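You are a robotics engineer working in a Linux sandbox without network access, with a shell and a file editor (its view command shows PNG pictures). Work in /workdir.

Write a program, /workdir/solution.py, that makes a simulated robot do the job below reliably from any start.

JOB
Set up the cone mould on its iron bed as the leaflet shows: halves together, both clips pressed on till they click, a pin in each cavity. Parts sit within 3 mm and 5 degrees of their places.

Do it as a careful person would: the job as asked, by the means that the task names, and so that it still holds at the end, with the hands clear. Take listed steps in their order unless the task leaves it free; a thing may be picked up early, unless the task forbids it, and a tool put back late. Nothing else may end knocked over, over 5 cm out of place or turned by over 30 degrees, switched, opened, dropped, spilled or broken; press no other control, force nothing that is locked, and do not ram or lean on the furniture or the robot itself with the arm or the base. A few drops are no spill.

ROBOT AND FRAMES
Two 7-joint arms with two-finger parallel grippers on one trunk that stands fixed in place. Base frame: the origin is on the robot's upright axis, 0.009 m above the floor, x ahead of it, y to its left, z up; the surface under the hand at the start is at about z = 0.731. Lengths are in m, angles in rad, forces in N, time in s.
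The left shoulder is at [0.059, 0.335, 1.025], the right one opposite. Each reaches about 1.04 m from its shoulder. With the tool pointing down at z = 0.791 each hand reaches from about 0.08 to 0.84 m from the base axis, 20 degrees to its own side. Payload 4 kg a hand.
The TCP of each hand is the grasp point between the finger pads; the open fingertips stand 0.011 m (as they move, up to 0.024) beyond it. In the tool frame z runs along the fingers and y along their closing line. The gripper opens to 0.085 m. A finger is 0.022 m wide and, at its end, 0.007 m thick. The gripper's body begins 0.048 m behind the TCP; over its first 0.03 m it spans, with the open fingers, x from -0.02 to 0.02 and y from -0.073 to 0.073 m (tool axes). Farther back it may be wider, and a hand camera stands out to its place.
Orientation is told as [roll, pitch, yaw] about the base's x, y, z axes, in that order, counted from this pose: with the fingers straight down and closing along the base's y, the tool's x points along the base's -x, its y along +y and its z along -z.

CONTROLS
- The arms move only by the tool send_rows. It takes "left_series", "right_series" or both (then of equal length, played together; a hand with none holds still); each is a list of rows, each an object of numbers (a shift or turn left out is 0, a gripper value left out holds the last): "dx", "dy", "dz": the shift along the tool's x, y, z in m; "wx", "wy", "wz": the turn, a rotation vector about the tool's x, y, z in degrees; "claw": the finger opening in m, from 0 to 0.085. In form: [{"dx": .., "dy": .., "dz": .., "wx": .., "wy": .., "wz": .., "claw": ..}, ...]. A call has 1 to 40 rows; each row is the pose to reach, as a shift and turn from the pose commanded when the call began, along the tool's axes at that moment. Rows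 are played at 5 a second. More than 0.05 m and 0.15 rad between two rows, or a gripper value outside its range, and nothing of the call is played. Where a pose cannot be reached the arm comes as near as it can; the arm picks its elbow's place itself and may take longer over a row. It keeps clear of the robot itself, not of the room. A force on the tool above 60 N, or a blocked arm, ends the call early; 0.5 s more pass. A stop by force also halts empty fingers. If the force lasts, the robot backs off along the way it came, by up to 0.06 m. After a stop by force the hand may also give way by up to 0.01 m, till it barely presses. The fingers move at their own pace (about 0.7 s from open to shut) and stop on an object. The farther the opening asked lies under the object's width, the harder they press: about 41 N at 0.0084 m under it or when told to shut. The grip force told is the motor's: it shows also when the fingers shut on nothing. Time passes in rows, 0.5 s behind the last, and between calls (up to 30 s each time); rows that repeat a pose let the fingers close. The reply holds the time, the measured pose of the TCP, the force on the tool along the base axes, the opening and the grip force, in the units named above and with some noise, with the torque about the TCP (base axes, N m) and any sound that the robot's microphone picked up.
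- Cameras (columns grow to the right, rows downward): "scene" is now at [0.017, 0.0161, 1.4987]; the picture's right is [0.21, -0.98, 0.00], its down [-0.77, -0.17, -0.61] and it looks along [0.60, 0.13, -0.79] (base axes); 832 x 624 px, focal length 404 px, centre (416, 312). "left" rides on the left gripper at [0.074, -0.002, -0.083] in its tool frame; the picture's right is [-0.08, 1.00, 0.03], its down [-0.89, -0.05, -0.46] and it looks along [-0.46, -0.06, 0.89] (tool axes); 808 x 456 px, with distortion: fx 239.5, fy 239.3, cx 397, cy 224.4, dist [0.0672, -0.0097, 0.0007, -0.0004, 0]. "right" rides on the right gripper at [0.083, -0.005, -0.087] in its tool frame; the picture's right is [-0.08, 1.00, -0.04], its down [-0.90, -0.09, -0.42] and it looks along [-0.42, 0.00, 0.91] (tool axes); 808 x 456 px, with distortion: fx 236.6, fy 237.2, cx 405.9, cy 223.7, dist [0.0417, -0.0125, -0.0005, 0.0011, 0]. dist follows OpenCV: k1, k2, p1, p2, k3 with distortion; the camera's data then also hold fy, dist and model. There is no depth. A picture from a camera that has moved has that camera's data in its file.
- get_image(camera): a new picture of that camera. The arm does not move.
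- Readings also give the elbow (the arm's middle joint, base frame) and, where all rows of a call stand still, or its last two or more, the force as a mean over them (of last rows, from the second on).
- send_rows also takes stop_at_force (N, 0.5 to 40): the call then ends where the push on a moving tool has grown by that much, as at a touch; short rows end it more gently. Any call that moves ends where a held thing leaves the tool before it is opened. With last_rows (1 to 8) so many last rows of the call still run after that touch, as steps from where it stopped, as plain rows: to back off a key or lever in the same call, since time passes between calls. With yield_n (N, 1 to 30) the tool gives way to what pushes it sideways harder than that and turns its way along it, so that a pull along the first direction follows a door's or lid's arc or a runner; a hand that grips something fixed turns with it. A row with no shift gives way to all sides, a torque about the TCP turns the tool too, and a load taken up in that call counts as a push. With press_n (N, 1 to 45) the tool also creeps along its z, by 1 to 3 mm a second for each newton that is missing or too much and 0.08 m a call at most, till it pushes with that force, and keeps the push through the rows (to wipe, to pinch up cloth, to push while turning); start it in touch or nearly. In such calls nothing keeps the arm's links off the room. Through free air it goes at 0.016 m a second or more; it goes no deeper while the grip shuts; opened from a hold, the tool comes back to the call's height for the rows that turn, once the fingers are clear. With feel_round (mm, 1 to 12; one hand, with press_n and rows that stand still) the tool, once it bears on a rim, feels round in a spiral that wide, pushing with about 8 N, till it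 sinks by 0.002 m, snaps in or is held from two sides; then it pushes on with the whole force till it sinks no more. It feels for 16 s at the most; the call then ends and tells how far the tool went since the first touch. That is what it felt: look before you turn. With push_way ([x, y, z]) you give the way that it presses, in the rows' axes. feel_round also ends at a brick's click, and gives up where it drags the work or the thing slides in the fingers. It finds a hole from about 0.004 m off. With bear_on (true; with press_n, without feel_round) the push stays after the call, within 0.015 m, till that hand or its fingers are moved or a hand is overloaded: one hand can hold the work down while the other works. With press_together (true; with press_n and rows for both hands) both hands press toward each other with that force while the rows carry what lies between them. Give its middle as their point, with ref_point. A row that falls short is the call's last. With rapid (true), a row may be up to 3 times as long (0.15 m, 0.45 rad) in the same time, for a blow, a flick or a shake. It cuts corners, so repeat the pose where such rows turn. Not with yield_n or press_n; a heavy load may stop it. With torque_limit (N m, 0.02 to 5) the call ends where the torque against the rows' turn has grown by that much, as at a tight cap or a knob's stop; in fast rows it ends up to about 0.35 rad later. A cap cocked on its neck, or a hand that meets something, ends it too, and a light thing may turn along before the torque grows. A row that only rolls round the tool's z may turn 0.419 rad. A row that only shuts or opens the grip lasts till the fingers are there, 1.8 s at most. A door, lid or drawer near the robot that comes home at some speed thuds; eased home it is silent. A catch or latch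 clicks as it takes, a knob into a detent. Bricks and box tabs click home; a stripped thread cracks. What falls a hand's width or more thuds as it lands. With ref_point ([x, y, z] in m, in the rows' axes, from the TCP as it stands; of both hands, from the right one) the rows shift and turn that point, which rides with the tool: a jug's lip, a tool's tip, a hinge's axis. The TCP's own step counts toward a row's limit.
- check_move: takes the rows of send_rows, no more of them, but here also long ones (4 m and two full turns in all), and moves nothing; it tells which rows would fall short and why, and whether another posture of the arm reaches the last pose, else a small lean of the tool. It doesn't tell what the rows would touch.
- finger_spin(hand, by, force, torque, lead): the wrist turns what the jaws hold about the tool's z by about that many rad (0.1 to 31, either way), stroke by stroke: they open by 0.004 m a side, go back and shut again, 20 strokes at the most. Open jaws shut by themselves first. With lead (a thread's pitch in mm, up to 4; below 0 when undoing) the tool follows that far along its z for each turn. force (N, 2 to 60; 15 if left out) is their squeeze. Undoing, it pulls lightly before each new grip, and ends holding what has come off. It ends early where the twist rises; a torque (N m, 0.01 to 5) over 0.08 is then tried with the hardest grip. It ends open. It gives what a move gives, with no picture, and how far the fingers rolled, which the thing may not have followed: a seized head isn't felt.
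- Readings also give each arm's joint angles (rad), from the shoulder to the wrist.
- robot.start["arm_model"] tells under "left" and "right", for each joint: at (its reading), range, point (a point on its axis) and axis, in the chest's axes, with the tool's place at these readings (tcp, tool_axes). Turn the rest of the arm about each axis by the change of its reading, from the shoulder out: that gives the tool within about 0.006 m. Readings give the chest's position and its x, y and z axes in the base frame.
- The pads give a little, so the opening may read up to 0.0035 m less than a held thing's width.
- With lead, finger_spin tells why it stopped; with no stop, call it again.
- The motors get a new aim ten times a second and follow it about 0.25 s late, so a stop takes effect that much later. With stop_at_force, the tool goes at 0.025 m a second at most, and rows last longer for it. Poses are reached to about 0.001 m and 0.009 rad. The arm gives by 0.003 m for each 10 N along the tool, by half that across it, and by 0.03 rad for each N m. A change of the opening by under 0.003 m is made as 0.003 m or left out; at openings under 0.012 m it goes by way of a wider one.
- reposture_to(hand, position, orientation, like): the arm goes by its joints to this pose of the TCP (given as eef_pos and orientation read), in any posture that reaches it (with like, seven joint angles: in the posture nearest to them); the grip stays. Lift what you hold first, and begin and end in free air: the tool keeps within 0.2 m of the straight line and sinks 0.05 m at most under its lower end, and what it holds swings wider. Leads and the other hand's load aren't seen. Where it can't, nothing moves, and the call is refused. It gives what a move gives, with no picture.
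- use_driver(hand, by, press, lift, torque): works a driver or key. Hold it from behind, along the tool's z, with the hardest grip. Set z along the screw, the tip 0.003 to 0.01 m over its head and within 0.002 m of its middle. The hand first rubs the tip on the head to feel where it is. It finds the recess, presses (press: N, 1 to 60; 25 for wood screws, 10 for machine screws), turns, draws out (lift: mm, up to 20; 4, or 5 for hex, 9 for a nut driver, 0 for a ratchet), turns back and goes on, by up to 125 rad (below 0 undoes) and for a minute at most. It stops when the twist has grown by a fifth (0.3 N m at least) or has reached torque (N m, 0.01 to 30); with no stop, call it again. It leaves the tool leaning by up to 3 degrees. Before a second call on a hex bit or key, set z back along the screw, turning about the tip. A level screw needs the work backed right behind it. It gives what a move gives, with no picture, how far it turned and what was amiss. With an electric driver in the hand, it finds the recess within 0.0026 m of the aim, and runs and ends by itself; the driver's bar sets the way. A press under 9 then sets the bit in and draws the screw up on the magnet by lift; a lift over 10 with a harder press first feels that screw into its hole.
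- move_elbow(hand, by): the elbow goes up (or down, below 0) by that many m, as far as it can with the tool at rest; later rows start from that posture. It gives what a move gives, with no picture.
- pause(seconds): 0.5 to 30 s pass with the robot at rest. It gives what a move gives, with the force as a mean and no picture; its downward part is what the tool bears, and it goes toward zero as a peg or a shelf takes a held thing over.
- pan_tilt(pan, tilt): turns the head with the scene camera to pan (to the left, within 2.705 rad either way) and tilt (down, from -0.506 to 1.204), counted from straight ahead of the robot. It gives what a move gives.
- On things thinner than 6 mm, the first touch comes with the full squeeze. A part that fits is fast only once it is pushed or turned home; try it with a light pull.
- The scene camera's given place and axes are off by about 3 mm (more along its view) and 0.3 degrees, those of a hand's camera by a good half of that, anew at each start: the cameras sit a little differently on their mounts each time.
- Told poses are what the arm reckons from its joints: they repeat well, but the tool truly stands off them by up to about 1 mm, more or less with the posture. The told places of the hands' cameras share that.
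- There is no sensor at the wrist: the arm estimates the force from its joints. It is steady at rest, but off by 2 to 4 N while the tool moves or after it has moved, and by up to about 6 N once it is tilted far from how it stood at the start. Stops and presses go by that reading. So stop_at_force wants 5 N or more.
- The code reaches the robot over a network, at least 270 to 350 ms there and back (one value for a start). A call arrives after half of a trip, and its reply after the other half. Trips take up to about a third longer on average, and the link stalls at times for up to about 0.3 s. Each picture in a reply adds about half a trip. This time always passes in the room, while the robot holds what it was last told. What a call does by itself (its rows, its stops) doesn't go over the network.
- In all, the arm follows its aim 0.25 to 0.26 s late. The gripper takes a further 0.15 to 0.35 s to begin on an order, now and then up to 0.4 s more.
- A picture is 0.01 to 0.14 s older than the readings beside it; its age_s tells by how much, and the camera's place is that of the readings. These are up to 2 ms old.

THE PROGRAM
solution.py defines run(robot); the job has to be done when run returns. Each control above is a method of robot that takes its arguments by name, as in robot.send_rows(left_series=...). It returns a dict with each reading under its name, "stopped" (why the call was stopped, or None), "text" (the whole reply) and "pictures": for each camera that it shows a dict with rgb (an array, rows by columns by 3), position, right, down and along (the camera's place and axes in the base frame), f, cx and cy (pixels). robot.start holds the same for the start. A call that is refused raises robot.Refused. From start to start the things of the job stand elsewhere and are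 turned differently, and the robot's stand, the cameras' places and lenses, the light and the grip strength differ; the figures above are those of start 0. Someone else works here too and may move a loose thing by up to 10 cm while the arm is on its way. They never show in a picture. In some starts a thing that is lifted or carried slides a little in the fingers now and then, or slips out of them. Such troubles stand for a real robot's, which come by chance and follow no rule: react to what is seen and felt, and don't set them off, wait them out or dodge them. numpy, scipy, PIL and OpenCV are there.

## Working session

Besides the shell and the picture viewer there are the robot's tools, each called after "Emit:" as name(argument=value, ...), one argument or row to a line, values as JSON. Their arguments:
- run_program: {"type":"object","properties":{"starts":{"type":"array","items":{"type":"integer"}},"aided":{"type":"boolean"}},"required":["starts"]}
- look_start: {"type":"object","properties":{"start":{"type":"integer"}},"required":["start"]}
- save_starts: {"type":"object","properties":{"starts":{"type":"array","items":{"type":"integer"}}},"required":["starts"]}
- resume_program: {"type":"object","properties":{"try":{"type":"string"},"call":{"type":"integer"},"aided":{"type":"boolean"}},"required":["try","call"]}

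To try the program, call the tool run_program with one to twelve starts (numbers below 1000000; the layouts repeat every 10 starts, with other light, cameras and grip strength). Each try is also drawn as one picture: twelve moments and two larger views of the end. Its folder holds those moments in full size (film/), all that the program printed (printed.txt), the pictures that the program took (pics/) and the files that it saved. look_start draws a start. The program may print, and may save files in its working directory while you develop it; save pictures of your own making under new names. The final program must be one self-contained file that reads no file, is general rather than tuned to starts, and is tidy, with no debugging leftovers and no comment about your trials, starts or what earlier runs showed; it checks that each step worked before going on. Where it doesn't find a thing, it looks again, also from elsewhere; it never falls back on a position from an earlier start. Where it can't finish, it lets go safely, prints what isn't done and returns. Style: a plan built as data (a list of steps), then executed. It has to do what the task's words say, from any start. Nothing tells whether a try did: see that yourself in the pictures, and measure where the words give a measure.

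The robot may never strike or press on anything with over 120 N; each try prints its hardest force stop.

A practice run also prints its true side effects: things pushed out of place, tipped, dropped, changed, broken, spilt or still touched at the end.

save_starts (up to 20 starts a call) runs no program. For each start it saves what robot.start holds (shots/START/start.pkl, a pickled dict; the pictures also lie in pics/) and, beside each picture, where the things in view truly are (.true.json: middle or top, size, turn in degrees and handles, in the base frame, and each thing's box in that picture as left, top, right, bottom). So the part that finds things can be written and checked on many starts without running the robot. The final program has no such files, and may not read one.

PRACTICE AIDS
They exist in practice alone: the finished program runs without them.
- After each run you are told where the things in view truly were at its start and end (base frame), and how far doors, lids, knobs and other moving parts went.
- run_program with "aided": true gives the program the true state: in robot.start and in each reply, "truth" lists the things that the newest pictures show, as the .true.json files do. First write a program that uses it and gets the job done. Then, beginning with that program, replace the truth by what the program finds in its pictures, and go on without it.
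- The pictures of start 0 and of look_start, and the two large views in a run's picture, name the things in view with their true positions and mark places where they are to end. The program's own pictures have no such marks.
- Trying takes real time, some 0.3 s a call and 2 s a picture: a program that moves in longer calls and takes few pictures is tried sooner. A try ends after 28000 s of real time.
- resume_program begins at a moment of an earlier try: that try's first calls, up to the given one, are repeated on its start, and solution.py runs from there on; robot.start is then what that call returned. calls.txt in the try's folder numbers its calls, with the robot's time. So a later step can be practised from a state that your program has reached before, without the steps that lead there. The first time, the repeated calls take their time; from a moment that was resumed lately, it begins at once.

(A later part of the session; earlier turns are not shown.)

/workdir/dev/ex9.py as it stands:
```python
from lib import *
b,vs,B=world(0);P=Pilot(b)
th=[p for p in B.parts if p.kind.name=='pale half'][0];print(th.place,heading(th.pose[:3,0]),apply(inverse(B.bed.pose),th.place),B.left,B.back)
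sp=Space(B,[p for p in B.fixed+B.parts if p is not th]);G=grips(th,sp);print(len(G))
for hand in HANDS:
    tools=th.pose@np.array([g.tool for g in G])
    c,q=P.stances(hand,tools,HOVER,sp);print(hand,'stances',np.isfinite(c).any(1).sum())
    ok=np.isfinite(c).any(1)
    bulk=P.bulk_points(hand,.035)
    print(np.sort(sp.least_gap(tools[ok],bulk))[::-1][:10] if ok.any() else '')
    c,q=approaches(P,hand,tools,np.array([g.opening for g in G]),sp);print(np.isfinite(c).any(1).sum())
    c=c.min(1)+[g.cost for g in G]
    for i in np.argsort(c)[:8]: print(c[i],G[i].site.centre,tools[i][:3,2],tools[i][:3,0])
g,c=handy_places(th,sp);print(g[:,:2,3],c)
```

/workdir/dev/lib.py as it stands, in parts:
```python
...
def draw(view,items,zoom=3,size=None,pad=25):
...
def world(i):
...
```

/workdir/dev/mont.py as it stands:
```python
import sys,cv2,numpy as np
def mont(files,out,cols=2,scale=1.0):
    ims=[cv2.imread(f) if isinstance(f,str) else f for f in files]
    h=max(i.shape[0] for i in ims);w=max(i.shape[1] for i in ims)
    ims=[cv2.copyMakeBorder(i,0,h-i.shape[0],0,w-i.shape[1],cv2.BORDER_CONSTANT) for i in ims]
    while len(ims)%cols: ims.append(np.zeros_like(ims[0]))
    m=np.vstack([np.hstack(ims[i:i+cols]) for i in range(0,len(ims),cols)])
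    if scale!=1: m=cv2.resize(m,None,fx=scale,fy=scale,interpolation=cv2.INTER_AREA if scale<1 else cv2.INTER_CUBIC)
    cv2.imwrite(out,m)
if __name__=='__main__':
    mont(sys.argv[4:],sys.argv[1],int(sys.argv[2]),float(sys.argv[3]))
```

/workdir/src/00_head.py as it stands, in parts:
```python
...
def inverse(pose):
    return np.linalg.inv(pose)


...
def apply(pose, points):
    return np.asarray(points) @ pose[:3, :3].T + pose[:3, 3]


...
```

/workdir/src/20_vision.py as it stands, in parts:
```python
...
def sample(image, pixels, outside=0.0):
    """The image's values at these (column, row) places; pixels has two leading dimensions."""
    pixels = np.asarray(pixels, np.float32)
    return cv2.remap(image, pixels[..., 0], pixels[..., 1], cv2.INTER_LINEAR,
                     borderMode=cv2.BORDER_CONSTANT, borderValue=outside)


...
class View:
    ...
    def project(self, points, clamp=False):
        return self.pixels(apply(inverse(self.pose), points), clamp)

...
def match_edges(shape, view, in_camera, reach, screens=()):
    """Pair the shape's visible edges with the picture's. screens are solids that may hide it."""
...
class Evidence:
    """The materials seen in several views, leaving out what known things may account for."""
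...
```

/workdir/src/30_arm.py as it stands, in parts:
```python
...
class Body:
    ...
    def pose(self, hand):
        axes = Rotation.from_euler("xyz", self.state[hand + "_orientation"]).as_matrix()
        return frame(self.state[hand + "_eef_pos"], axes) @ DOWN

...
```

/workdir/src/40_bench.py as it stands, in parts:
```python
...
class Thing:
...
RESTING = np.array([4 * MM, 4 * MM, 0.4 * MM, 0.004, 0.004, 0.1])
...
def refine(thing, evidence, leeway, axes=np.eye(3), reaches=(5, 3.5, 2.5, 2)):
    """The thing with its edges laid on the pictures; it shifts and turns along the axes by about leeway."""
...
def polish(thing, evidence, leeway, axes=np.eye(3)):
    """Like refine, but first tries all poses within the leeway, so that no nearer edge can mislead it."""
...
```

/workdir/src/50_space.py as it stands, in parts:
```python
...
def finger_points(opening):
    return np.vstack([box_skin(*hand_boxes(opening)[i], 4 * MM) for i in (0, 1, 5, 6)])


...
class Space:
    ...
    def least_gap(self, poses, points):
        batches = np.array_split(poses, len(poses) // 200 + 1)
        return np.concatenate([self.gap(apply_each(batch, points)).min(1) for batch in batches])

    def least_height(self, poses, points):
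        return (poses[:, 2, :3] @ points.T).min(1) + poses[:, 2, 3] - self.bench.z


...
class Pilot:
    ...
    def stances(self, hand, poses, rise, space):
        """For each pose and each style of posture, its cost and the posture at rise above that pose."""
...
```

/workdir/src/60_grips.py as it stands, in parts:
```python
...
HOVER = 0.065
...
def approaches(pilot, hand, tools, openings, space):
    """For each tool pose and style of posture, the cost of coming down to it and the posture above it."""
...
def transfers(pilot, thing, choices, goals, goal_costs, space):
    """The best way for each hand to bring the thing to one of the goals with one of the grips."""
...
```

```bash
cd /workdir && cat >> dev/ex9.py <<'E'
print(transfers(P,th,G,g,c,sp))
print([ (t.kind.name,t.place) for t in B.fixed+B.parts])
E
python3 dev/ex9.py | tail -32 | cut -c1-900; sed -n 1,200p dev/ex5.py
```

```text
[0.0805 0.0795 0.0735 0.0695 0.0675 0.065  0.065  0.062  0.0585 0.056 ]
6
1.8791146221519368 [0.     0.     0.0335] [ 0.2064 -0.0331 -0.9779] [-0.1583 -0.9874  0.    ]
1.8791564876584013 [0.     0.     0.0335] [ 0.2064 -0.0331 -0.9779] [ 0.1583  0.9874 -0.    ]
2.279729856888156 [-0.0315  0.      0.0335] [ 0.2064 -0.0331 -0.9779] [-0.1583 -0.9874  0.    ]
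2.279909582285714 [-0.0315  0.      0.0335] [ 0.2064 -0.0331 -0.9779] [ 0.1583  0.9874 -0.    ]
2.5343663952651214 [0.0315 0.     0.0335] [ 0.2064 -0.0331 -0.9779] [-0.1583 -0.9874  0.    ]
2.5344070622083676 [0.0315 0.     0.0335] [ 0.2064 -0.0331 -0.9779] [ 0.1583  0.9874 -0.    ]
inf [0.063  0.     0.0386] [ 0.0011 -0.0002 -1.    ] [0.1583 0.9874 0.    ]
inf [0.063  0.     0.0386] [ 0.2064 -0.0331 -0.9779] [ 0.1583  0.9874 -0.    ]
right stances 8
[ 0.0115  0.0095  0.0065  0.0035  0.0025 -0.0005 -0.0005 -0.0005]
0
inf [0.     0.     0.0335] [ 0.1128  0.6981 -0.7071] [-0.1112 -0.6983 -0.7071]
inf [0.     0.     0.0335] [-0.0324  0.7213 -0.6918] [-0.2563 -0.675  -0.6918]
inf [0.     0.     0.0335] [ 0.2579  0.6748 -0.6915] [ 0.034  -0.7216 -0.6915]
inf [0.     0.     0.0335] [ 0.0973  0.6009 -0.7934] [-0.1249 -0.7835 -0.6088]
inf [0.     0.     0.0335] [-0.0656  0.6271 -0.7762] [-0.2499 -0.7634 -0.5956]
inf [0.     0.     0.0335] [ 0.2601  0.5748 -0.7758] [ 0.     -0.8035 -0.5953]
inf [0.     0.     0.0335] [ 0.0801  0.4935 -0.866 ] [-0.1365 -0.8552 -0.5   ]
inf [0.     0.     0.0335] [-0.0977  0.522  -0.8473] [-0.2392 -0.8387 -0.4892]
[[ 0.4292  0.0371]
 [ 0.4089  0.0174]
 [ 0.4284 -0.0229]
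 [ 0.3901  0.0977]
 [ 0.4098  0.0774]
 [ 0.4295  0.0571]
 [ 0.4292  0.0371]
 [ 0.4089  0.0174]
 [ 0.4284 -0.0229]] [6.1622 3.75   2.001  0.8899 0.4409 0.7389 1.8422 3.75   6.321 ]
[]
[('bed', array([ 0.6223, -0.0797,  0.7418])), ('leaflet', array([ 0.9294, -0.1077,  0.8519])), ('rack', array([0.656 , 0.19  , 0.7543])), ('pale half', array([0.8206, 0.2209, 0.7544])), ('dark half', array([ 0.4725, -0.1532,  0.7537])), ('clip', array([ 0.7831, -0.0313,  0.739 ])), ('clip', array([ 0.7118, -0.1824,  0.7388])), ('pin', array([0.6109, 0.1088, 0.7444])), ('pin', array([0.521 , 0.2613, 0.7444])), ('pin', array([ 0.7078, -0.0196,  0.7443])), ('pin', array([0.5051, 0.1293, 0.7441]))]
from lib import *
def describe(t,i):
    c=apply(t.pose,t.shape.middle)
    tt=min([x for x in truth(i) if t.kind.name.split()[-1] in x['name']] or [dict(centre=c*0,yaw=0,name='-')],key=lambda x:norm(x['centre']-c))
    yaw={'pin':heading(-t.pose[:3,2])-90,'clip':heading(t.pose[:3,2])}.get(t.kind.name,heading(t.pose[:3,0]))
    return '%s q%.2f %s %s dy %.0f'%(tt['name'][:4],t.quality,'' if t.resting else 'FREE%.0f'%angle(t.pose[:3,2],Z),((c-tt['centre'])*1e3).round(0).astype(int),(yaw-tt['yaw']+180)%360-180)
if __name__=='__main__':
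  ims=[];out={}
  for i in range(10):
    b,vs=load(f'runs/005_start{i}');t=time.time()
    for h in HANDS:
        f=camera_fix([v for v in vs[:7] if v.camera==h],b.mounts[h])
        for v in vs:
            if v.camera==h:v.pose=v.told@f
    pose,size,q=find_bed(vs,bench_height(vs))
    piv={h:inverse(b.mounts[h])[:3,3] for h in HANDS};piv['scene']=np.zeros(3)
    pose,size,f=agree_on_bed(vs,pose,size,piv)
    for v in vs:v.pose=v.pose@f[v.camera]
    B=Bench(pose,size)
    B.find_bounds(vs[0])
    for v in vs:B.tint(v)
    lf=find_leaflet(vs,pose);B.fixed.append(lf)
    for v in vs:B.tint(v)
    B.fixed+=B.find(B.kinds['rack'],1,vs,B.fixed)
    print('==',i,'dz %.1f'%((pose[2,3]-true_z(i))*1e3),'size %.3f true %.3f q %.2f'%(size,true_s(i),q),'  %.3f %.3f %.3f'%(B.left,B.back,B.front),describe(lf,i),'rack %.2f'%B.fixed[-1].quality,(inverse(pose)@B.fixed[-1].pose)[:2,3],'%.1fs'%(time.time()-t))
    for k,n in(('pale half',2),('clip',2),('pin',4)):
        t=time.time();f=B.find(B.kinds[k],n,vs,B.fixed+B.parts);B.parts+=f
        print('  ',' | '.join(describe(x,i) for x in f),'%.1fs'%(time.time()-t))
    out[i]=(pose,size,[(t.kind.name,t.pose) for t in B.fixed+B.parts],[v.pose for v in vs],(B.left,B.back,B.front),lf.shape.pieces,[describe(x,i)[:4] for x in B.parts])
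  pickle.dump(out,open('dev/found.pkl','wb'))
```

```bash
cd /workdir && cat >> dev/ex9.py <<'E'
print('----')
c,q=approaches(P,'left',tools,np.array([g.opening for g in G]),sp)
i=c.min(1).argmin();print(G[i].held,G[i].tool)
T=g@inverse(G[i].held);print(T[4])
print(approaches(P,'left',T,np.full(len(T),.025),sp)[0].min(1),P.stances('left',T,HOVER,sp)[0].min(1))
print(sp.least_gap(T,finger_points(.025)),sp.least_height(T,finger_points(.025)))
E
python3 dev/ex9.py | sed -n '/----/,$p'
```

```text
----
[[ 1.      0.     -0.0005  0.    ]
 [-0.      1.     -0.      0.    ]
 [ 0.0005 -0.      1.     -0.0182]
 [ 0.      0.      0.      1.    ]] [[ 1.      0.0001  0.0005 -0.    ]
 [ 0.      0.9781 -0.2079  0.0032]
 [-0.0005  0.2079  0.9781  0.0185]
 [ 0.      0.      0.      1.    ]]
[[ 0.0146 -0.9999  0.      0.4098]
 [ 0.9999  0.0146  0.0005  0.0774]
 [-0.0005  0.      1.      0.749 ]
 [ 0.      0.      0.      1.    ]]
[inf inf inf inf inf inf inf inf inf] [inf inf inf inf inf inf inf inf inf]
[0.0555 0.0885 0.0735 0.0785 0.059  0.0455 0.0555 0.0885 0.0735] [0.0023 0.0023 0.0023 0.0023 0.0023 0.0023 0.0023 0.0023 0.0023]
```

```bash
cd /workdir && cat > dev/ex9.py <<'E'
from lib import *
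ims=[]
for i in range(10):
  b,vs,B=world(i)
  for th in [p for p in B.parts if 'half' in p.kind.name]:
    ev=Evidence(vs,[p for p in B.fixed+B.parts if p is not th])
    r=[refine(Thing(th.kind,th.pose@t),ev,RESTING) for t in th.kind.twins]
    r2=[polish(t,ev,RESTING) for t in r]
    print(i,th.kind.name,len(vs),' '.join('%s%.2f/%.2f'%('^' if t.pose[2,2]>0 else 'v',t.quality,u.quality) for t,u in zip(r,r2)))
    if i==0 and 'pale' in th.kind.name: ims=[draw(v,[(th.shape,th.pose)],size=(450,300)) for v in vs[:4]]
mont(ims,'pics/a.png',2,1)
E
python3 dev/ex9.py
```

```text
0 pale half 7 v0.68/0.68 ^0.67/0.67 ^0.64/0.64 v0.57/0.57
0 dark half 7 ^0.67/0.67 v0.50/0.50 v0.56/0.56 ^0.47/0.47
1 pale half 7 ^0.83/0.83 v0.56/0.56 v0.74/0.74 ^0.56/0.56
1 dark half 7 ^0.80/0.80 v0.64/0.64 v0.67/0.67 ^0.60/0.60
2 pale half 7 ^0.82/0.82 v0.53/0.53 v0.69/0.69 ^0.50/0.50
2 dark half 7 ^0.66/0.65 v0.52/0.53 v0.57/0.57 ^0.50/0.50
3 pale half 7 ^0.84/0.84 v0.41/0.42 v0.72/0.72 ^0.40/0.41
3 dark half 7 ^0.78/0.78 v0.59/0.59 v0.67/0.67 ^0.56/0.56
4 dark half 7 ^0.78/0.78 v0.62/0.62 v0.59/0.59 ^0.57/0.58
4 pale half 7 ^0.83/0.83 v0.79/0.78 v0.66/0.66 ^0.73/0.73
5 dark half 7 ^0.65/0.66 v0.54/0.54 v0.49/0.49 ^0.50/0.50
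5 pale half 7 ^0.79/0.80 v0.67/0.67 v0.68/0.69 ^0.64/0.64
6 pale half 7 ^0.72/0.72 v0.60/0.60 v0.63/0.64 ^0.59/0.59
6 dark half 7 ^0.72/0.73 v0.66/0.66 v0.53/0.53 ^0.57/0.58
7 pale half 7 ^0.85/0.85 v0.65/0.65 v0.71/0.71 ^0.60/0.61
7 dark half 7 ^0.80/0.80 v0.69/0.69 v0.62/0.62 ^0.65/0.65
8 dark half 7 ^0.75/0.75 v0.53/0.53 v0.65/0.65 ^0.52/0.52
8 pale half 7 ^0.82/0.82 v0.59/0.59 v0.69/0.69 ^0.57/0.57
9 pale half 7 ^0.82/0.82 v0.70/0.70 v0.68/0.68 ^0.65/0.65
9 dark half 7 ^0.72/0.72 v0.61/0.61 v0.60/0.60 ^0.58/0.58
```

View /workdir/pics/a.png

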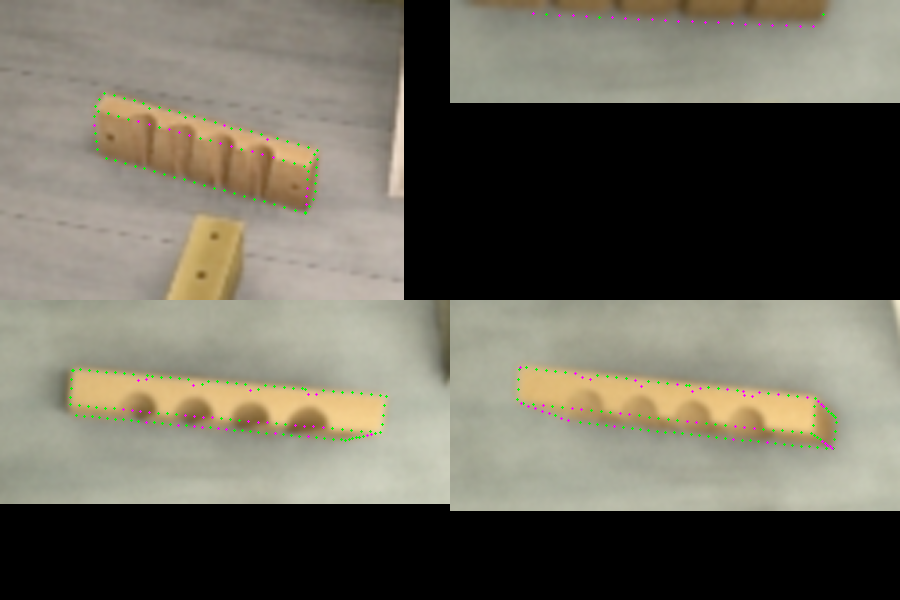

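```bash
cd /workdir && cat > dev/ex9.py <<'E'
from lib import *
def summed(t,ev):
    screens=[(o.shape,o.pose) for o in ev.known];A=[];S=[]
    for v in ev.views:
        m=match_edges(t.shape,v,inverse(v.pose)@t.pose,2,screens)
        if not len(m.points):continue
        A.append(np.minimum(2*m.weights,1)*np.exp(-(m.offsets/.9)**2))
        d=(m.normals@(1,1j))**2;s=sample(v.slopes,v.project(apply(t.pose,m.points))[None])[0]
        S.append(s[:,0]*d.real+s[:,1]*d.imag)
    A=np.concatenate(A);S=np.concatenate(S)
    return (A-.15).sum(),S.sum(),(np.sign(S)*np.abs(S)**.5).sum()
for i in range(10):
  b,vs,B=world(i)
  for th in [p for p in B.parts if 'half' in p.kind.name]:
    ev=Evidence(vs,[p for p in B.fixed+B.parts if p is not th])
    r=[refine(Thing(th.kind,th.pose@t),ev,RESTING) for t in th.kind.twins]
    s=np.array([summed(t,ev) for t in r]).T
    print(i,th.kind.name,*(s/s.max(1)[:,None]).round(2))
E
python3 dev/ex9.py
```

```text
0 pale half [0.78 1.   0.75 0.73] [0.81 1.   0.74 0.75] [0.78 1.   0.7  0.76]
0 dark half [1.   0.64 0.74 0.65] [1.   0.71 0.84 0.66] [1.   0.73 0.86 0.64]
1 pale half [1.   0.71 0.82 0.76] [1.   0.81 0.83 0.76] [1.   0.81 0.85 0.75]
1 dark half [1.   0.75 0.76 0.74] [1.   0.78 0.83 0.75] [1.   0.81 0.86 0.74]
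2 pale half [1.   0.62 0.76 0.65] [1.   0.65 0.75 0.61] [1.   0.65 0.76 0.6 ]
2 dark half [1.   0.7  0.77 0.72] [1.   0.57 0.88 0.56] [1.   0.53 0.89 0.5 ]
3 pale half [1.   0.53 0.77 0.57] [1.   0.44 0.78 0.42] [1.   0.37 0.79 0.34]
3 dark half [1.   0.76 0.76 0.76] [1.   0.73 0.8  0.68] [1.   0.72 0.8  0.64]
4 dark half [1.   0.61 0.64 0.58] [1.   0.66 0.71 0.59] [1.   0.65 0.71 0.56]
4 pale half [1.   0.68 0.69 0.67] [1.   0.71 0.76 0.67] [1.   0.7  0.77 0.65]
5 dark half [1.   0.59 0.63 0.55] [1.   0.69 0.75 0.58] [1.   0.67 0.76 0.57]
5 pale half [1.   0.69 0.76 0.69] [1.   0.64 0.8  0.54] [1.   0.62 0.8  0.5 ]
6 pale half [1.   0.69 0.79 0.74] [1.   0.65 0.79 0.62] [1.   0.64 0.8  0.59]
6 dark half [1.   0.61 0.61 0.53] [1.   0.61 0.66 0.5 ] [1.   0.57 0.65 0.45]
7 pale half [1.   0.64 0.71 0.62] [1.   0.61 0.73 0.48] [1.   0.62 0.74 0.48]
7 dark half [1.   0.69 0.68 0.66] [1.   0.84 0.78 0.71] [1.   0.82 0.78 0.68]
8 dark half [1.   0.66 0.8  0.69] [1.   0.67 0.87 0.62] [1.   0.69 0.89 0.62]
8 pale half [1.   0.64 0.76 0.66] [1.   0.63 0.79 0.58] [1.   0.63 0.79 0.55]
9 pale half [1.   0.65 0.73 0.62] [1.   0.63 0.76 0.58] [1.   0.62 0.78 0.56]
9 dark half [1.   0.74 0.74 0.73] [1.   0.74 0.77 0.69] [1.   0.7  0.78 0.65]
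```

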